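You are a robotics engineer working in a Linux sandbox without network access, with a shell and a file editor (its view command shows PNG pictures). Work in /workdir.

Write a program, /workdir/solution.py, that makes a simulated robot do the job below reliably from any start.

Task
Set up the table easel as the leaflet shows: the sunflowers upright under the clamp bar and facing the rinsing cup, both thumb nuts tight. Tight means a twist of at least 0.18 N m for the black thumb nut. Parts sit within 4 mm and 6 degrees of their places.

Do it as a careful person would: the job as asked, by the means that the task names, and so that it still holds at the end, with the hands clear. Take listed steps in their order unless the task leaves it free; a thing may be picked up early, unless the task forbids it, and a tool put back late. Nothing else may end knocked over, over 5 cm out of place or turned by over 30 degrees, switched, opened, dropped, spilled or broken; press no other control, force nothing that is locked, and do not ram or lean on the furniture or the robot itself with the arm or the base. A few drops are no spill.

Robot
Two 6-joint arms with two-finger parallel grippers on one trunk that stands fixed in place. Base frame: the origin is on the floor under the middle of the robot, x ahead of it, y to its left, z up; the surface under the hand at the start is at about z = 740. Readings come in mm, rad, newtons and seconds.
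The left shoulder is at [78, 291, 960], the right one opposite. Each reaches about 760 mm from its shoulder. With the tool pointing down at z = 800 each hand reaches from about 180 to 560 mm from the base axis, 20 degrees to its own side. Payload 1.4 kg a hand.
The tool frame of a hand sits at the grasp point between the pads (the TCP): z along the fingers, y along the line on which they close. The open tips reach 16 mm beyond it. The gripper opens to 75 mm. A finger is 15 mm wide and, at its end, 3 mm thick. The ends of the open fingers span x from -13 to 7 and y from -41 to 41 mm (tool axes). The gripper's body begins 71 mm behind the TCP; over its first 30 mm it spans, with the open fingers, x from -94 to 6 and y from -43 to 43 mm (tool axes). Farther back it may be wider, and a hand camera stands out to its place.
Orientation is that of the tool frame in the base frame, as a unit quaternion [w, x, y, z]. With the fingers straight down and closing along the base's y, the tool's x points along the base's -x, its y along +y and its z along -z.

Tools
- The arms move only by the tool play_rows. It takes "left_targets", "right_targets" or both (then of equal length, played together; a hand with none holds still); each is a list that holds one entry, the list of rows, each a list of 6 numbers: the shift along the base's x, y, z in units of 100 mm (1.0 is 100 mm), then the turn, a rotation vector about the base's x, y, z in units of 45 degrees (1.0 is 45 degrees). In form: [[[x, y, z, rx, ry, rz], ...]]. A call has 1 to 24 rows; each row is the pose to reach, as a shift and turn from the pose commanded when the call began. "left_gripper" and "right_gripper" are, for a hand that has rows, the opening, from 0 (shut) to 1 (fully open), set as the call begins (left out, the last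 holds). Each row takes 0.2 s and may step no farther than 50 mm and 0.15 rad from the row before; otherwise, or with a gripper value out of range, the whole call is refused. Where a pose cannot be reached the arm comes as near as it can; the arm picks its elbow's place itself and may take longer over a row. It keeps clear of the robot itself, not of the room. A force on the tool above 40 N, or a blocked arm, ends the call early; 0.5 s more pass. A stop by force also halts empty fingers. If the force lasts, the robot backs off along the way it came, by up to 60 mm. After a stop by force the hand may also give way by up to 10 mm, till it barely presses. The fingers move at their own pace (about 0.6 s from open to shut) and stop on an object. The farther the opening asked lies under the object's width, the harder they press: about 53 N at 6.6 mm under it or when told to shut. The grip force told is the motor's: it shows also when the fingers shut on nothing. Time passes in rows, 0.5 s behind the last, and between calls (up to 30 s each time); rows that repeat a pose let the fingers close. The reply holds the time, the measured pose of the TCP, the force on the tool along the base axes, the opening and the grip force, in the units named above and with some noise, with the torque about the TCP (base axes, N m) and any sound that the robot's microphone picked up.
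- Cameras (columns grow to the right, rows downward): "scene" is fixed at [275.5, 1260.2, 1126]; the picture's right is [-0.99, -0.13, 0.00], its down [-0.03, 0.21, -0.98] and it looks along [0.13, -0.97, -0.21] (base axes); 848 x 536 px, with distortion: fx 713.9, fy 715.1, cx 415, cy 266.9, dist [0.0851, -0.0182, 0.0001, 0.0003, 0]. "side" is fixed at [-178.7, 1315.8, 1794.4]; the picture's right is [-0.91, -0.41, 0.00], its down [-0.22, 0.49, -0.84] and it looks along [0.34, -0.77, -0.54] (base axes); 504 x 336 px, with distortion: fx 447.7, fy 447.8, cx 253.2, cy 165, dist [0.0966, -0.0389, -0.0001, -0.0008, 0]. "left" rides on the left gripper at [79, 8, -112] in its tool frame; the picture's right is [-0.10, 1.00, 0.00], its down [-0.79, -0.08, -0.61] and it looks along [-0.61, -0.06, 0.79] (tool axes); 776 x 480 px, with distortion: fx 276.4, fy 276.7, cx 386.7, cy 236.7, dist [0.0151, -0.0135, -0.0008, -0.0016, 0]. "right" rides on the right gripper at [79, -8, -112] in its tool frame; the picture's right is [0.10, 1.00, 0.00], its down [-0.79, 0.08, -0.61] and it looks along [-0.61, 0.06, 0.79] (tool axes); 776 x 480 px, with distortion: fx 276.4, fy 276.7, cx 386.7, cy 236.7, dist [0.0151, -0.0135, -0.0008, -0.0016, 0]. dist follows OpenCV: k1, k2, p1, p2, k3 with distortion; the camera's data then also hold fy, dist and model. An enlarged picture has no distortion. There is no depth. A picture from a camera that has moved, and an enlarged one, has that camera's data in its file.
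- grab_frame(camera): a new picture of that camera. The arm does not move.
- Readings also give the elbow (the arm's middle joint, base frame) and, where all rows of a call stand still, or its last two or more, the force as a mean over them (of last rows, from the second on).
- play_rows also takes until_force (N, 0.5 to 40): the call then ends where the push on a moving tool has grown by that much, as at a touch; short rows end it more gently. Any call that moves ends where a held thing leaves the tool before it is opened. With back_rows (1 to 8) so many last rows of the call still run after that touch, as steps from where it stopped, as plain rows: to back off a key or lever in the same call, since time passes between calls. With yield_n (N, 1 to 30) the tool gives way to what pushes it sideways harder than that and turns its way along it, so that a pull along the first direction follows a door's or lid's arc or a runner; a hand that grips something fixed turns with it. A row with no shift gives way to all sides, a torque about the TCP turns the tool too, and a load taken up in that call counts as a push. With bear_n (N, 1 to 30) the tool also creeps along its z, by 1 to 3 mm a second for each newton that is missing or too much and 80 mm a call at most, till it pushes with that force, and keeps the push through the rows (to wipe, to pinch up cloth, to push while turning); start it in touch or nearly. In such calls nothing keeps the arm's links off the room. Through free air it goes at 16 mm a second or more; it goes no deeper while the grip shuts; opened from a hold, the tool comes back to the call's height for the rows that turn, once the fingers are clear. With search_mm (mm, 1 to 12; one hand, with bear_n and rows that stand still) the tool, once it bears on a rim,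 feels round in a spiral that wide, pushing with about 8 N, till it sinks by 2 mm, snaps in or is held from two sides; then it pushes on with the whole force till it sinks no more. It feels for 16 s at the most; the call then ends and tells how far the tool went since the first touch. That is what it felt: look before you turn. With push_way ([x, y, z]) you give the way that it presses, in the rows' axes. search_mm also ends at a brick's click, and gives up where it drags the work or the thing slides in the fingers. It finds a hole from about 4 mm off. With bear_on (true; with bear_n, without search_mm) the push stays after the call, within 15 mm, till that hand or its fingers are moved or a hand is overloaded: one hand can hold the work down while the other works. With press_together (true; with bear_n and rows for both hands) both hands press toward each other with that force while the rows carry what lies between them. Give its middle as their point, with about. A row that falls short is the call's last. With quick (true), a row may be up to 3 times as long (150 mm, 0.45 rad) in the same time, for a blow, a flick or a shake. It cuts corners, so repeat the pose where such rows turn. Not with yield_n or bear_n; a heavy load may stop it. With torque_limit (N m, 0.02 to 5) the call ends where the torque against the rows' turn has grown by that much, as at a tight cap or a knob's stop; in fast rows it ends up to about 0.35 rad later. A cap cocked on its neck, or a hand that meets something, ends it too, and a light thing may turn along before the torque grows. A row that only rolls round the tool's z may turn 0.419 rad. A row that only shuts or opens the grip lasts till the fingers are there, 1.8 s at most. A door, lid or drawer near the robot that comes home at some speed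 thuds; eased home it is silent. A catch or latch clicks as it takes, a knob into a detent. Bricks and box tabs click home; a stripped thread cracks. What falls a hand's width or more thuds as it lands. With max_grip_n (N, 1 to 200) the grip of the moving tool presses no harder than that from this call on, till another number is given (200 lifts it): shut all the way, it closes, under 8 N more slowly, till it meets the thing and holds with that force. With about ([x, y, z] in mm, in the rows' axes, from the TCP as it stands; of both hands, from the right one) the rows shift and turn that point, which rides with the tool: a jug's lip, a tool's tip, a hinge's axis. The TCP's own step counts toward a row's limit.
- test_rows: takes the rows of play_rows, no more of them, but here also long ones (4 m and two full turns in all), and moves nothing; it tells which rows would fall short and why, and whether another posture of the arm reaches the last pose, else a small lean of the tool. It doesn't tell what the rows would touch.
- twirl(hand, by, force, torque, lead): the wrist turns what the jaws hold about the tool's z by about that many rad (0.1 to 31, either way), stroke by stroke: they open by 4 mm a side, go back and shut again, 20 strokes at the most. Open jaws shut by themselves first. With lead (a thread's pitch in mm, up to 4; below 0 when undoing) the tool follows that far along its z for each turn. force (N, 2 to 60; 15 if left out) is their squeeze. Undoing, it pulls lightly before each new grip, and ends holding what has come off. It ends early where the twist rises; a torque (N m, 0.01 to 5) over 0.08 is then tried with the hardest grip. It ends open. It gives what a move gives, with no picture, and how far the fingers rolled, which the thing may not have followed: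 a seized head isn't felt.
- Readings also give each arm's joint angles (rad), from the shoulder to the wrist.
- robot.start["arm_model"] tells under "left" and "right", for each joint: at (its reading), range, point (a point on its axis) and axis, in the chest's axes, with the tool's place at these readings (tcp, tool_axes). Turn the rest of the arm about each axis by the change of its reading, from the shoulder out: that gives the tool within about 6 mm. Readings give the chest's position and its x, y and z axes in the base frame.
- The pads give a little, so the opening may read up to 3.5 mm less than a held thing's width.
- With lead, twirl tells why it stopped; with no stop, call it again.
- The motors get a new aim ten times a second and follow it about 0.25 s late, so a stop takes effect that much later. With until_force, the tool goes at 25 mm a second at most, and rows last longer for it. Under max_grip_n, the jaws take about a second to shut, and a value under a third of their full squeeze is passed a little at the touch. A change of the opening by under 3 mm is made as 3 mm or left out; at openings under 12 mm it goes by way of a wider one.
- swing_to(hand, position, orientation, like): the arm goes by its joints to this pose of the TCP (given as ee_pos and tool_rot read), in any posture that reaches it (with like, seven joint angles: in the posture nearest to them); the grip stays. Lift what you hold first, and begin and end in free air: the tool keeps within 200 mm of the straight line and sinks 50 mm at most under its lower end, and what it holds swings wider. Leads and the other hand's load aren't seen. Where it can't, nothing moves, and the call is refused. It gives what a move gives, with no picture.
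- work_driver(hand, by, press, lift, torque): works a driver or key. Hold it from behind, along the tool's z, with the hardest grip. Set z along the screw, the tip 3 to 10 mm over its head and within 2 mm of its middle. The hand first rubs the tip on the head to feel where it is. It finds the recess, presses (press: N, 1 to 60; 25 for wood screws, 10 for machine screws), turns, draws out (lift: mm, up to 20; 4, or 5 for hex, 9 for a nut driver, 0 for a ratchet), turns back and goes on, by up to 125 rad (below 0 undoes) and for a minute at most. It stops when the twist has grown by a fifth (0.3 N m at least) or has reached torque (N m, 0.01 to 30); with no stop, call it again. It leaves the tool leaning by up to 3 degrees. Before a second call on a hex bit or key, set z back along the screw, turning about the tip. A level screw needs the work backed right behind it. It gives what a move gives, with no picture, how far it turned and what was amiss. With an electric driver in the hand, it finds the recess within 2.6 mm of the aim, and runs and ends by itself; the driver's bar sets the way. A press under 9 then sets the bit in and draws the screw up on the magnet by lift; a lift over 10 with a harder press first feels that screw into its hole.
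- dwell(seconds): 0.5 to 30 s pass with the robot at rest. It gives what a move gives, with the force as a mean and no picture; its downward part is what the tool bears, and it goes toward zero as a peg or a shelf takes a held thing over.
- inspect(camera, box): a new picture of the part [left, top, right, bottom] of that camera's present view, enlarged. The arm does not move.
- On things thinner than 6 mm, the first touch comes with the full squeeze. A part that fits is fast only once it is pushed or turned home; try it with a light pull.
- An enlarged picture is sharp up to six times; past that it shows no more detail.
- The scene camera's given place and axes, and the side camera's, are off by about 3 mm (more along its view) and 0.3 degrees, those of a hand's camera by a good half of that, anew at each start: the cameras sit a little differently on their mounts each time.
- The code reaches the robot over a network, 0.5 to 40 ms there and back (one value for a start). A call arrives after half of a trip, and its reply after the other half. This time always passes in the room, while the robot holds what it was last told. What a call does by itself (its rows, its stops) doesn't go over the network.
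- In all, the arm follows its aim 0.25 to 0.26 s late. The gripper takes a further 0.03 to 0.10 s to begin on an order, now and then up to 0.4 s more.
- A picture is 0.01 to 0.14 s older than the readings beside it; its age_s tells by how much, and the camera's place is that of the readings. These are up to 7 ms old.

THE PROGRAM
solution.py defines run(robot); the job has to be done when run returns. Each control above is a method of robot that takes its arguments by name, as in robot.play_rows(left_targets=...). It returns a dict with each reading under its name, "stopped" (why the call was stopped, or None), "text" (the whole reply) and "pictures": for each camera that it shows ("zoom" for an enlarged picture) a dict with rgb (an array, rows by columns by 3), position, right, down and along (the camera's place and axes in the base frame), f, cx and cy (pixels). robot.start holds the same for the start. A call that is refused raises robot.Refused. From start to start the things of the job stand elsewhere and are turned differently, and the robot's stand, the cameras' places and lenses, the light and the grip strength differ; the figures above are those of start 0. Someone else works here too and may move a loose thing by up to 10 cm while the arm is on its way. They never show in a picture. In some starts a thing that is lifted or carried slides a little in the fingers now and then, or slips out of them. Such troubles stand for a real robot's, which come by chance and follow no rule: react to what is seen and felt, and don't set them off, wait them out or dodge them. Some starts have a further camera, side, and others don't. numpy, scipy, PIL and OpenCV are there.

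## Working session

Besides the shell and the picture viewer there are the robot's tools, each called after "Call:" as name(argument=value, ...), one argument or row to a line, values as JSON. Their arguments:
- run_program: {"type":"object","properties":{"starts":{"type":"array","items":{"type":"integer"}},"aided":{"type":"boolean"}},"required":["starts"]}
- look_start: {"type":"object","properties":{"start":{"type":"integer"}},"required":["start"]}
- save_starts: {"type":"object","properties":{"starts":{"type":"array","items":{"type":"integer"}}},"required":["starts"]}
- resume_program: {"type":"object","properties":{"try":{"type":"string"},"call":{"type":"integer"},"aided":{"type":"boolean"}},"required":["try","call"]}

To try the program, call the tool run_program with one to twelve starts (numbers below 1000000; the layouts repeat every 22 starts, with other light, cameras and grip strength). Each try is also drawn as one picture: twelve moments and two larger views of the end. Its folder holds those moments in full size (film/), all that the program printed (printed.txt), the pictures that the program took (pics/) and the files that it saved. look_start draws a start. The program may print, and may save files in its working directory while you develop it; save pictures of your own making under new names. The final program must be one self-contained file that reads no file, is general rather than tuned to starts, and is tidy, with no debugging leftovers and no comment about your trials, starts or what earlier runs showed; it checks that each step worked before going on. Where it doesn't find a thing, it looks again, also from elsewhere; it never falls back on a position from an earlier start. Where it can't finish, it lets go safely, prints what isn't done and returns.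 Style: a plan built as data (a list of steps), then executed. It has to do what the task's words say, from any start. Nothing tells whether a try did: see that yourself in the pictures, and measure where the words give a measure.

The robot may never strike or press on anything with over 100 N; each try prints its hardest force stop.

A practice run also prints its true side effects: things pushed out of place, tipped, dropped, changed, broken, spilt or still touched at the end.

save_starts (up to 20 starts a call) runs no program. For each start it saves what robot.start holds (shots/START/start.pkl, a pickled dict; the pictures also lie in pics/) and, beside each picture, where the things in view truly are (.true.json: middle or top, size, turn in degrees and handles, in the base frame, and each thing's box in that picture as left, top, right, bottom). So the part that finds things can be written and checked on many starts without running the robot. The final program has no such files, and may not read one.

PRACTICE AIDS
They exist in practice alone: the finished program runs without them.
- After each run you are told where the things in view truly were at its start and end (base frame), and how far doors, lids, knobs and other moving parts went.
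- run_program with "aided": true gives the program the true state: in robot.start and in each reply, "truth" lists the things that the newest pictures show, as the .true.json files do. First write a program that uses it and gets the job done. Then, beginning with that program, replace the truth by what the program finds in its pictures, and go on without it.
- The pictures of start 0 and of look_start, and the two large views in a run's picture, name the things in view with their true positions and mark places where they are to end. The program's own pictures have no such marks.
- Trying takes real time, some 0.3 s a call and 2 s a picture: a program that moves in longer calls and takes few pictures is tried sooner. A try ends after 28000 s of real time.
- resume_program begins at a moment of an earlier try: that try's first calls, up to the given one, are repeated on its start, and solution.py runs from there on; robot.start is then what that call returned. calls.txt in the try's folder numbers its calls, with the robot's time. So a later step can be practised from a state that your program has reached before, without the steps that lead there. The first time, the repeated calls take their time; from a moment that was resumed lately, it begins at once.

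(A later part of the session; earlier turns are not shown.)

```bash
cd /workdir; cat exp/aid.py exp/dev.py exp/log.py exp/y2.py exp/watchdog.py
```

```text
KIND={'easel foot':'foot','easel upright':'post','easel ledge':'ledge','dark clamp bar':'clamp','easel head bar':'head','sunflower canvas':'canvas','canvas block':'block','rinsing cup':'cup','black thumb nut':'nut','leaflet':'leaflet'}
def truth_pose(t):
    k=KIND[t['name']]; R=rot(EZ*t['yaw']*DEG)
    if t['tilt']>45: R=R@rot(-EX*math.pi/2)
    T=pose(np.array(t['centre'])-R@SHAPES[k].middle,R)
    T[2,3]=TABLE+(7 if k=='post' else 6 if k=='canvas' else 0)
    return k,T
def aid_init(w,things,sig=2.0):
    seen=set()
    for t in things:
        key=(t['name'],tuple(t['centre']))
        if t['name'] not in KIND or key in seen: continue
        seen.add(key); k,T=truth_pose(t)
        p=[p for p in w.parts.values() if p.kind==k and not p.known]
        if p: w.put(p[0],None,T,doubt([sig,.05,sig],[.02,1,.02]) if k=='post' else doubt([sig,sig,.05],[.02,.02,1]) if k!='canvas' else doubt([sig,sig,.3],[2,.1,1]))
    if not w.parts['block'].known: w.put(w.parts['block'],None,shifted(w.parts['canvas'].local,-6*EZ),doubt([sig,sig,.05],[.02,.02,1]))
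def overlay(w,view,camera,parts=None):
    im=view.rgb[:,:,::-1].copy(); B=w.screens(camera); C=w.camera(camera)
    for p in parts or w.present():
        E=Edges(view,C,p.shape,w.place(p),besides(B,p))
        if not len(E): continue
        pl,wo=E.nearest(4); ok=(wo[:,4]>0)&(np.abs(pl[:,4])<3*E.noise)
        for uv,o in zip(E.uv,ok): cv2.circle(im,tuple((uv*16).astype(int)),14,(0,255,0) if o else (0,0,255),-1,cv2.LINE_AA,4)
    return im
import pickle, time
np.set_printoptions(precision=2, suppress=True, linewidth=170)
class Spy:
    def __init__(s, robot, n=0):
        s._r, s.start, s.n, s.truth, s.last = robot, robot.start, n, {}, None
    def __getattr__(s, k):
        f = getattr(s._r, k)
        if not callable(f) or k == 'Refused': return f
        def call(**kw):
            r = f(**kw); s.n += 1; s.last = r
            if r.get('truth'): s.truth = r['truth']
            if r.get('stopped'): print(f'  [{s.n}] {k} stopped:', r['stopped'])
            return r
        return call
def save_state(rig, name, extra=None):
    w = rig.world
    d = dict(x=w.x, P=w.P, q=w.q, play=w.play, mount=w.mount, opening=w.opening, n=rig.robot.n, extra=extra,
             lens={k: {a: b for a, b in v.__dict__.items() if a not in ('rgb', 'smooth')} for k, v in w.lens.items()},
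             parts={k: {**{a: b for a, b in p.__dict__.items() if a not in ('shape', 'parent')}, 'parent': ('P', p.parent.name) if isinstance(p.parent, Part) else p.parent} for k, p in w.parts.items()},
             drives={h: dict(d.__dict__) for h, d in rig.drives.items()}, wextra={k: v for k, v in w.__dict__.items() if k in ('table',)})
    pickle.dump(d, open(name + '.pkl', 'wb')); print(f'## saved {name} at call {rig.robot.n}')
def load_state(robot, path):
    d = pickle.load(open(path, 'rb'))
    w = World(pickle.load(open('/workdir/shots/0/start.pkl', 'rb')))
    for k in ('x', 'P', 'q', 'play', 'mount', 'opening'): setattr(w, k, d[k])
    w.__dict__.update(d.get('wextra', {}))
    w.lens = {}
    for k, v in d['lens'].items():
        w.lens[k] = View.__new__(View); w.lens[k].__dict__.update(v)
    for k, v in d['parts'].items():
        w.parts[k].__dict__.update(v)
        if isinstance(v['parent'], tuple): w.parts[k].parent = w.parts[v['parent'][1]]
    rig = Rig(Spy(robot, d['n']), w)
    for h, v in d['drives'].items(): rig.drives[h].__dict__.update(v)
    return rig, d['extra']
def shot(rig, cam, points, name, parts=None, learn=True):
    w = rig.world
    box = None if points is None else w.lens[cam].box(apply(inv(w.camera(cam)), np.array(points, float)))
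    if points is not None and box is None: print('  not in view', cam, name); return
    v = rig.picture(cam, box); r = w.see(v, cam, parts) if learn else {}
    cv2.imwrite(f'o_{name}.png', overlay(w, v, cam)); cv2.imwrite(f'r_{name}.png', v.rgb[:, :, ::-1])
    print('  shot', name, cam, {k: round(f.found, 2) for k, f in r.items()})
    return r
def cube(c, r): return np.array(c) + r * np.vstack([np.eye(3), -np.eye(3)])
def rel(w, a, b, point=(0, 0, 0)):
    T = inv(w.place(b)) @ w.place(a); s = np.sqrt(np.diag(w.spread(a, b, apply(w.place(a), point))))
    return f'{apply(T, point)} rot {rotvec(T[:3, :3]) / DEG} sd {s[:3]} {s[3:] / DEG}'
def feel(rig, h):
    r = rig.reply; return f"F {np.array(r[h + '_contact_force'])} M {np.array(r[h + '_ft_torque'])} w {r[h + '_width']} g {r[h + '_grasp_force']} t {r['time']}"
def goto(rig, h, T, **kw):
    w = rig.world; p = w.held(h); t = time.time()
    sp = Space(w, h, w.opening[h], [(p.shape, p.local)] if p else [])
    q = w.joints(h, T)
    assert slack(q) > 0, (h, q / DEG)
    way = sp.route(w.q[h], q)
    print(f'  route {h} {None if way is None else len(way)} {time.time() - t:.2f}s clear {sp.clearance(np.array([w.q[h], q]))}')
    assert way is not None
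    return rig.follow(h, way[1:], **kw)
def aimcam(w, h, eye, target):
    best = None
    for a in np.arange(0, 2 * math.pi, 0.1):
        z = unit(np.array(target, float) - eye); x = unit(np.cross(z, EZ)); R = np.column_stack([x, np.cross(z, x), z]) @ rot(EZ * a) @ rot(-EX * 0.35)
        T = pose(eye, R) @ inv(w.mount[h]); q = w.joints(h, T); s = min(slack(q), 0.3) - 0.02 * abs(wrap(a))
        if best is None or s > best[0]: best = (s, T)
    return best[1]
_load_state = load_state
def load_state(robot, path):
    rig, extra = _load_state(robot, path)
    if type(robot).__name__ == 'Mock': robot.adopt(rig)
    return rig, extra
import functools
_T0 = time.time()
def _desc(a):
    if isinstance(a, Part): return a.name
    if isinstance(a, Hold): return f"<{a.hand} pad {apply(a.tool, PAD).round()} z {a.tool[:3, 2].round(1)} tilt {a.tilt / DEG:.0f} s {a.score:.1f}>"
    if isinstance(a, np.ndarray): return f'({a[:3, 3].round()} {yaw_of(a) / DEG:.0f})' if a.shape == (4, 4) else f'arr{a.shape}'
    if isinstance(a, (list, tuple)): return '[' + ' '.join(map(_desc, a)) + ']'
    return f'{a:.2f}' if isinstance(a, float) else str(a)
RIG = [None]
def stamp():
    r = RIG[0]; return f"[{r.robot.n} {r.reply['time']:.0f}s {time.time() - _T0:.0f}r]"
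def traced(cls, name, after=None, before=True):
    f = getattr(cls, name)
    @functools.wraps(f)
    def g(self, *a, **k):
        if before: print(stamp(), name, ' '.join(map(_desc, a)), flush=True)
        r = f(self, *a, **k)
        if after: after(self, r, *a, **k)
        return r
    setattr(cls, name, g)
HANDS = [None]
def state(hand):
    H = HANDS[0]; p = H.world.held(hand); r = H.rig.reply
    if not p or p.name not in SEATS: return ''
    try: h = H.height(p)
    except TypeError: return ''
    D = inv(H.seat(p, h)) @ H.world.place(p)
    return f"h {h:.1f} d {D[:2, 3]} r {rotvec(D[:3, :3]) / DEG} F {np.array(r[hand + '_contact_force'])} M {np.array(r[hand + '_ft_torque'])}"
def inhand(hand):
    H = HANDS[0]; p = H.world.held(hand); D = pose(-PAD) @ p.local @ H.grips[hand].tool @ pose(PAD)
    return f"inhand {D[:3, 3]} {rotvec(D[:3, :3]) / DEG} foot {H.world.place(H.foot)[:2, 3]} {yaw_of(H.world.place(H.foot)) / DEG:.1f}"
for _n in ('lose', 'trace', 'lift_out', 'grasp', 'put_down', 'move_foot', 'bring', 'align', 'sink', 'release', 'park', 'station'): traced(Hands, _n)
traced(Hands, 'shut', lambda s, r, p, h, *a: print('   shut', s.world.opening[h.hand], s.rig.reply[h.hand + '_grasp_force']), False)
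traced(Hands, 'review', lambda s, r, h, *a, **k: print('  ', inhand(h), state(h)[:45]), False)
traced(Hands, 'inspect', lambda s, r, p, c: print('   SEATED', p.name, np.array(s.misfit(p, 0.0)), rel(s.world, p, s.foot)), False)
traced(Rig, "bear", lambda s, r, h, poses, point, force, **k: s.world.held(h) and print(f"     bear {len(poses)} {-force[2]:.0f}N", state(h)), False)
traced(Rig, 'settle', lambda s, r, h, *a: print(f'     settle {r:.2f}', state(h)), False)
_reconsider = Eyes.reconsider
def _reconsider_logged(self, parts, verdicts, before):
    if all(v.clear for v in verdicts): return verdicts
    n = RIG[0].robot.n; keep, KEEP[0] = KEEP[0], False; w = self.world; was = {p: w.place(p) for p in parts}
    if keep: pickle.dump(dict(world=world_dump(w), before=before, parts=[p.name for p in parts], views=[({**{a: b for a, b in v.__dict__.items() if a not in ('rgb', 'smooth')}, 'png': cv2.imencode('.png', v.rgb)[1]}, c) for v, c in self.views]), open(f'case{n:04d}.pkl', 'wb'))
    r = _reconsider(self, parts, verdicts, before); KEEP[0] = keep
    print('     DOUBT', n, '; '.join(f"{p.name} {a.best:.2f}/{a.found:.0f} -> {b.best:.2f}/{b.found:.0f} {b.clear} moved {np.abs(apply(w.place(p), p.shape.corners) - apply(was[p], p.shape.corners)).max():.1f}" for p, a, b in zip(parts, verdicts, r) if not a.clear))
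    if keep and r is not verdicts:
        for k, (v, c) in enumerate(self.views): cv2.imwrite(f'o{n:04d}_{k}.jpg', overlay(w, v, c), [cv2.IMWRITE_JPEG_QUALITY, 85])
    return r
Eyes.reconsider = _reconsider_logged
def world_dump(w):
    return dict(world={a: b for a, b in w.__dict__.items() if a not in ('parts', 'lens')},
                lens={c: {a: b for a, b in v.__dict__.items() if a not in ('rgb', 'smooth')} for c, v in w.lens.items()},
                parts={c: {**{a: b for a, b in p.__dict__.items() if a not in ('shape', 'parent')}, 'parent': ('P', p.parent.name) if isinstance(p.parent, Part) else p.parent} for c, p in w.parts.items()})
KEEP = [True]
def _saw(w, r, view, camera, parts=None):
    n = RIG[0].robot.n
    print(f'     see {n} {camera}', ' '.join(f'{k}:{f.found:.2f}' for k, f in r.items()))
    if KEEP[0]: cv2.imwrite(f'o{n:04d}.jpg', overlay(w, view, camera), [cv2.IMWRITE_JPEG_QUALITY, 85])
traced(World, 'see', _saw, False)
traced(Rig, 'grip', lambda s, r, h, o, *a, **k: print(f"     grip {o:.0f} -> {s.world.opening[h]} {s.reply[h + '_grasp_force']}N t {s.reply['time']}"), False)
traced(Finder, 'scan', lambda s, r, *a: print('   scanned:', ' '.join(f"{p.name}{apply(s.world.place(p), p.shape.middle).round().astype(int).tolist()}{yaw_of(s.world.place(p)) / DEG:.0f}".replace(' ', '') if p.sure else p.name + ':?' for p in s.world.parts.values())), False)
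traced(Job, 'recover')
traced(Wrench, 'start'); traced(Wrench, 'tighten'); traced(Wrench, 'approach')
def _turned(s, r, hand, seat, tool, start, end, press, **k):
    D = inv(seat) @ s.world.tool(hand) @ inv(tool); rep = s.rig.reply; lever = s.world.tool(hand)[:3, 3] - seat[:3, 3]
    tw = rep[hand + '_ft_torque'][2] + np.cross(lever / 1000, rep[hand + '_contact_force'])[2]
    print(f"     TURN {end / DEG:.0f} got {-yaw_of(D) / DEG:.1f} d {D[:3, 3]} tilt {math.acos(min(D[2, 2], 1)) / DEG:.1f} F {np.array(rep[hand + '_contact_force'])} M {np.array(rep[hand + '_ft_torque'])} tw {tw:.2f} w {rep[hand + '_width']} {'SOUND ' + rep['text'][-80:] if 'sound' in rep['text'].lower() else ''}")
traced(Wrench, 'turn', _turned, False)
traced(Wrench, 'take', lambda s, r, p, hold, h, f: print(stamp(), f"TAKE h {h:.2f} seen {s.hands.height(p):.1f} w {s.world.opening[hold.hand]} foot {s.world.place(s.hands.foot)[:2, 3]} {yaw_of(s.world.place(s.hands.foot)) / DEG:.1f} q {(s.world.q[hold.hand] / DEG).round()}"), False)
import sys, traceback, os
RESUME = {}
UNTIL = None
def snapshot(job, name, k):
    parts = job.rig, job.eyes, job.finder
    robot, views, reply = job.rig.robot, job.eyes.views, job.rig.reply
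    job.rig.robot, job.eyes.views = None, []
    job.rig.reply = {a: b for a, b in reply.items() if a not in ('pictures', 'truth')}
    w = job.world
    d = dict(k=k, n=robot.n, world={a: b for a, b in w.__dict__.items() if a not in ('parts', 'lens')},
             lens={c: {a: b for a, b in v.__dict__.items() if a not in ('rgb', 'smooth')} for c, v in w.lens.items()},
             parts={c: {**{a: b for a, b in p.__dict__.items() if a not in ('shape', 'parent')}, 'parent': ('P', p.parent.name) if isinstance(p.parent, Part) else p.parent} for c, p in w.parts.items()},
             drives={h: dict(v.__dict__) for h, v in job.rig.drives.items()}, rim=job.planner.rim, patches=job.finder.patches,
             grips={h: tuple(v) for h, v in job.hands.grips.items()}, reply=job.rig.reply)
    pickle.dump(d, open(name + '.pkl', 'wb')); print(f'## saved {name} at call {robot.n}')
    job.rig.robot, job.eyes.views, job.rig.reply = robot, views, reply
def restore(robot, path):
    d = pickle.load(open(path, 'rb'))
    class First: start = pickle.load(open('/workdir/shots/0/start.pkl', 'rb'))
    job = Job(First); w = job.world; job.rig.robot = Spy(robot, d['n']); job.rig.reply = d['reply']
    w.__dict__.update(d['world']); w.lens = {}
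    for c, v in d['lens'].items(): w.lens[c] = View.__new__(View); w.lens[c].__dict__.update(v)
    job.eyes.fixed = [c for c in ('scene', 'side') if c in w.lens]
    for c, v in d['parts'].items():
        w.parts[c].__dict__.update(v)
        if isinstance(v['parent'], tuple): w.parts[c].parent = w.parts[v['parent'][1]]
    for h, v in d['drives'].items(): job.rig.drives[h].__dict__.update(v)
    job.planner.rim, job.finder.patches, job.hands.grips = d['rim'], d['patches'], {h: Hold(*v) for h, v in d['grips'].items()}
    if type(robot).__name__ == 'Mock': robot.adopt(job.rig)
    return job, d['k']
_bring = Hands.bring
def _bring_and_save(self, hand):
    _bring(self, hand); snapshot(JOB[0], 'over_' + self.world.held(hand).name, JOB[1])
Hands.bring = _bring_and_save
JOB = [None, 0]
def run(robot):
    out = sys.stdout; sys.stdout = open('log.txt', 'w', buffering=1); last = 'done'
    path = open('/workdir/resume.txt').read().strip() if 'arm_model' not in robot.start or robot.start['time'] > 0.5 else None
    try:
        job, first = restore(robot, path) if path else (Job(Spy(robot)), 0)
        RIG[0], HANDS[0], JOB[0] = job.rig, job.hands, job
        for k, step in list(enumerate(PLAN))[first:]:
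            if UNTIL and step.part == UNTIL: break
            JOB[1] = k; print('=====', stamp(), step.text)
            if not job.carry_out(step): last = 'GAVE UP: ' + step.text; break
            snapshot(job, f'step{k:02d}', k + 1)
    except BaseException:
        traceback.print_exc(file=sys.stdout); last = 'CRASH: ' + traceback.format_exc().strip().split('\n')[-1]
    sys.stdout = out
    setbacks = [l.strip()[-75:] for l in open('log.txt') if any(l.startswith(s.text + ':') for s in PLAN) or l.startswith('making')]
    print(last, '|', len(setbacks), 'setbacks', setbacks[:2])
import os as _os, signal as _signal, threading as _threading, faulthandler as _fh, sys as _sys
_run_inner = run
def run(robot):
    def _boom(*a):
        raise SystemExit('WATCHDOG')
    def _kill():
        print('WATCHDOG kill', flush=True); _fh.dump_traceback(file=_sys.__stderr__); _os._exit(3)
    try:
        _signal.signal(_signal.SIGALRM, _boom); _signal.alarm(LIMIT_S)
    except ValueError:
        pass
    _t = _threading.Timer(LIMIT_S + 20, _kill); _t.daemon = True; _t.start()
    try:
        _run_inner(robot)
    finally:
        _t.cancel()
        try: _signal.alarm(0)
        except ValueError: pass
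```

```bash
cd /workdir; ls runs | tr '\n' ' '; echo; grep -l "slipped" runs/*/log.txt; for f in $(grep -l "slipped" runs/*/log.txt); do echo == $f; grep -n -B9 -A3 "slipped" $f | cut -c1-200 | head -40; done
```

```text
002_start0 003_start11 004_start0 005_start0 005_start16 005_start5 006_start0 006_start16 006_start5 007_start5 008_start5 009_start5 009_start6 010_start5 011_start5 012_start5 013_start5 014_start5 015_start5 016_start16 016_start2 016_start5 017_start5 018_start0 018_start11 018_start16 018_start2 018_start3 018_start5 018_start6 018_start7 019_start0 019_start1 019_start11 019_start16 019_start2 019_start3 019_start5 019_start6 019_start7 020_start0 020_start10 020_start11 020_start2 020_start3 020_start4 020_start5 020_start6 020_start7 020_start8 021_start0 
runs/020_start3/log.txt
runs/020_start5/log.txt
== runs/020_start3/log.txt
826-     see 714 left post1:0.67 clamp:1.00 head:1.00 leaflet:0.05 canvas:0.63 nut1:1.00
827-     see 715 right post1:0.93 clamp:0.92 head:0.90 leaflet:0.60 nut1:0.94
828-     see 716 side post1:0.98 post2:0.74 clamp:0.92 head:0.68 leaflet:0.73 canvas:0.56 cup:0.94 nut1:0.77
829-   inhand [6.39 0.15 2.21] [ 0.24  2.81 -0.12] foot [ 460.98 -219.29] -148.2 h -5.8 d [-0.61  0.29] r [-0.24 -0.6  -0.88] 
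830-     bear 1 2N h -4.8 d [-2.    0.41] r [ 0.35  0.69 -6.73] F [1.4 0.3 0.8] M [-0.04  0.03  0.31]
831-  [718] play_rows stopped: stopped in row 3 (right hand): the held thing left the tool; the commanded pose is now the measured one
832-     bear 5 2N h 3.1 d [-5.77  1.96] r [  0.23   2.5  -26.38] F [-1.5 -1.9 -0.5] M [ 0.   -0.01  0.13]
833-     grip 42 -> 42.0 0.1N t 780.9
834-[719 781s 3054r] lose nut1
835:tighten the first thumb nut: the nut slipped out of the fingers
836-[719 781s 3054r] recover 1
837-[720 782s 3057r] trace nut1
838-[720 782s 3057r] lose nut1
== runs/020_start5/log.txt
421-     see 332 right head:1.00 leaflet:0.97 cup:0.83
422-     see 333 scene head:1.00 nut1:0.95
423-     see 335 right head:0.90 leaflet:0.89 cup:0.93
424-     settle 1.53 
425-     grip 0 -> 23.1 52.1N t 346.9
426-   shut 23.1 52.1
427-  [341] play_rows stopped: stopped in row 5 (right hand): the held thing left the tool; the commanded pose is now the measured one
428-     grip 38 -> 38.0 0.1N t 349.3
429-[342 349s 1269r] lose head
430:put the head bar on the studs: the head slipped out of the fingers
431-[342 349s 1269r] recover 0
432-     see 346 left cup:0.96 nut2:0.94
433-     see 346 right foot:0.82 leaflet:0.73 cup:0.95 nut1:0.94 nut2:0.85
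```

```bash
cd /workdir; sed -n 412,475p runs/020_start5/log.txt | cut -c1-260; grep -h "left the tool" runs/*/log.txt runs/*/printed.txt | cut -c1-120 | head; for f in runs/01[89]*/log.txt runs/020*/log.txt; do echo $f $(grep -c "" $f) $(grep -E "^(put|slide|stand|tighten|set|find|take).*: " $f | cut -d: -f2 | sort | uniq -c | tr '\n' ';'); done | cut -c1-250
```

```text
     grip 66 -> 66.3 0.0N t 330.8
     see 326 scene post1:0.83 clamp:1.00 canvas:0.97
     see 327 left foot:1.00 post1:0.97 post2:0.89 ledge:0.95 block:1.00 clamp:0.93 leaflet:0.66 canvas:1.00
     see 328 right foot:1.00 post1:0.81 post2:0.97 block:1.00 clamp:0.97 leaflet:0.39
   SEATED clamp [1.14 2.88] [  0.05  -0.89 199.43] rot [-2.86 -0.36 -0.18] sd [0.15 0.13 0.1 ] [0.12 0.06 0.07]
## saved step07 at call 328
===== [328 332s 1225r] put the head bar on the studs
[328 332s 1225r] grasp head <right pad [-30.   0.  14.] z [ 0.7  0.  -0.7] tilt 0 s -1.7>
[328 332s 1225r] park left
     see 332 right head:1.00 leaflet:0.97 cup:0.83
     see 333 scene head:1.00 nut1:0.95
     see 335 right head:0.90 leaflet:0.89 cup:0.93
     settle 1.53 
     grip 0 -> 23.1 52.1N t 346.9
   shut 23.1 52.1
  [341] play_rows stopped: stopped in row 5 (right hand): the held thing left the tool; the commanded pose is now the measured one
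     grip 38 -> 38.0 0.1N t 349.3
[342 349s 1269r] lose head
put the head bar on the studs: the head slipped out of the fingers
[342 349s 1269r] recover 0
     see 346 left cup:0.96 nut2:0.94
     see 346 right foot:0.82 leaflet:0.73 cup:0.95 nut1:0.94 nut2:0.85
     see 346 scene foot:0.80 post1:0.69 post2:0.67 ledge:0.64 block:0.87 clamp:0.88 leaflet:0.66 canvas:0.72 cup:0.80 nut1:0.94 nut2:0.98
     see 346 side foot:0.40 post1:0.74 post2:0.56 ledge:0.63 block:0.29 clamp:0.64 leaflet:0.77 canvas:0.64 cup:0.64
     see 347 left head:0.99
     see 347 right head:1.00
     see 347 scene head:0.99
     see 347 side head:0.54
   scanned: foot[448,-81,760]180 leaflet[805,-162,872]-90 canvas[448,-82,883]179 block[581,-327,749]-113 ledge[448,-95,819]179 post1[508,-105,873]180 post2[388,-104,874]179 clamp[447,-92,949]179 head[410,248,747]19 cup[564,335,765]-2 nut1[280,313,747]-1 nut2[3
put the head bar on the studs: found no way to take the head to its place
[347 349s 1290r] recover 1
put the head bar on the studs: found no way to take the head to its place
[347 349s 1295r] recover 2
put the head bar on the studs: found no way to take the head to its place
[347 349s 1301r] recover 3
put the head bar on the studs: found no way to take the head to its place
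[347 349s 1307r] recover 4
put the head bar on the studs: found no way to take the head to its place
[347 349s 1312r] recover 5
  [718] play_rows stopped: stopped in row 3 (right hand): the held thing left the tool; the commanded pose is now the me
  [341] play_rows stopped: stopped in row 5 (right hand): the held thing left the tool; the commanded pose is now the me
runs/019_start0/log.txt 360 4 cannot find the foot; 1 the foot is not where it was expected; 1 the post does not go all the way down;
runs/019_start1/log.txt 166 6 found no way to take the ledge to its place;
runs/019_start11/log.txt 383 5 the canvas sits 6 mm and 0 degrees off its place; 1 the canvas sits 6 mm and 1 degrees off its place;
runs/019_start16/log.txt 312 5 the canvas sits 6 mm and 0 degrees off its place; 1 the canvas sits 6 mm and 1 degrees off its place;
runs/019_start2/log.txt 368 6 the canvas sits 6 mm and 1 degrees off its place; 1 the post is not where it was expected;
runs/019_start3/log.txt 382 1 the canvas sits 3 mm and 0 degrees off its place; 5 the canvas sits 6 mm and 0 degrees off its place;
runs/019_start5/log.txt 354 6 the canvas sits 6 mm and 0 degrees off its place; 1 the foot has moved;
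runs/019_start6/log.txt 183 1 the post sits 3 mm and 1 degrees off its place; 4 the post sits 3 mm and 2 degrees off its place; 1 the post sits 4 mm and 2 degrees off its place;
runs/019_start7/log.txt 427 2 the canvas sits 6 mm and 0 degrees off its place; 4 the clamp sits 8 mm and 2 degrees off its place; 2 the clamp sits 8 mm and 3 degrees off its place;
runs/020_start0/log.txt 1167 1 the ledge does not go all the way down;
runs/020_start10/log.txt 1254
runs/020_start11/log.txt 1151
runs/020_start2/log.txt 544 6 the nut is not where it was expected;
runs/020_start3/log.txt 859 4 found no way to take the nut to its place; 1 the nut is not where it was expected; 1 the nut slipped out of the fingers;
runs/020_start4/log.txt 1187 1 the foot is not where it was expected; 1 the post is not where it was expected;
runs/020_start5/log.txt 450 5 found no way to take the head to its place; 1 the head slipped out of the fingers; 1 the post is not where it was expected;
runs/020_start6/log.txt 936 1 the fingers did not get hold of the nut; 1 the ledge is not where it was expected; 1 the nut has moved; 3 the nut is not where it was expected; 1 the post is not where it was expected;
runs/020_start7/log.txt 588 5 found no way to take the nut to its place; 1 the nut is not where it was expected; 1 the post is not where it was expected;
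runs/020_start8/log.txt 1362 6 the cup is not where it was expected;
```

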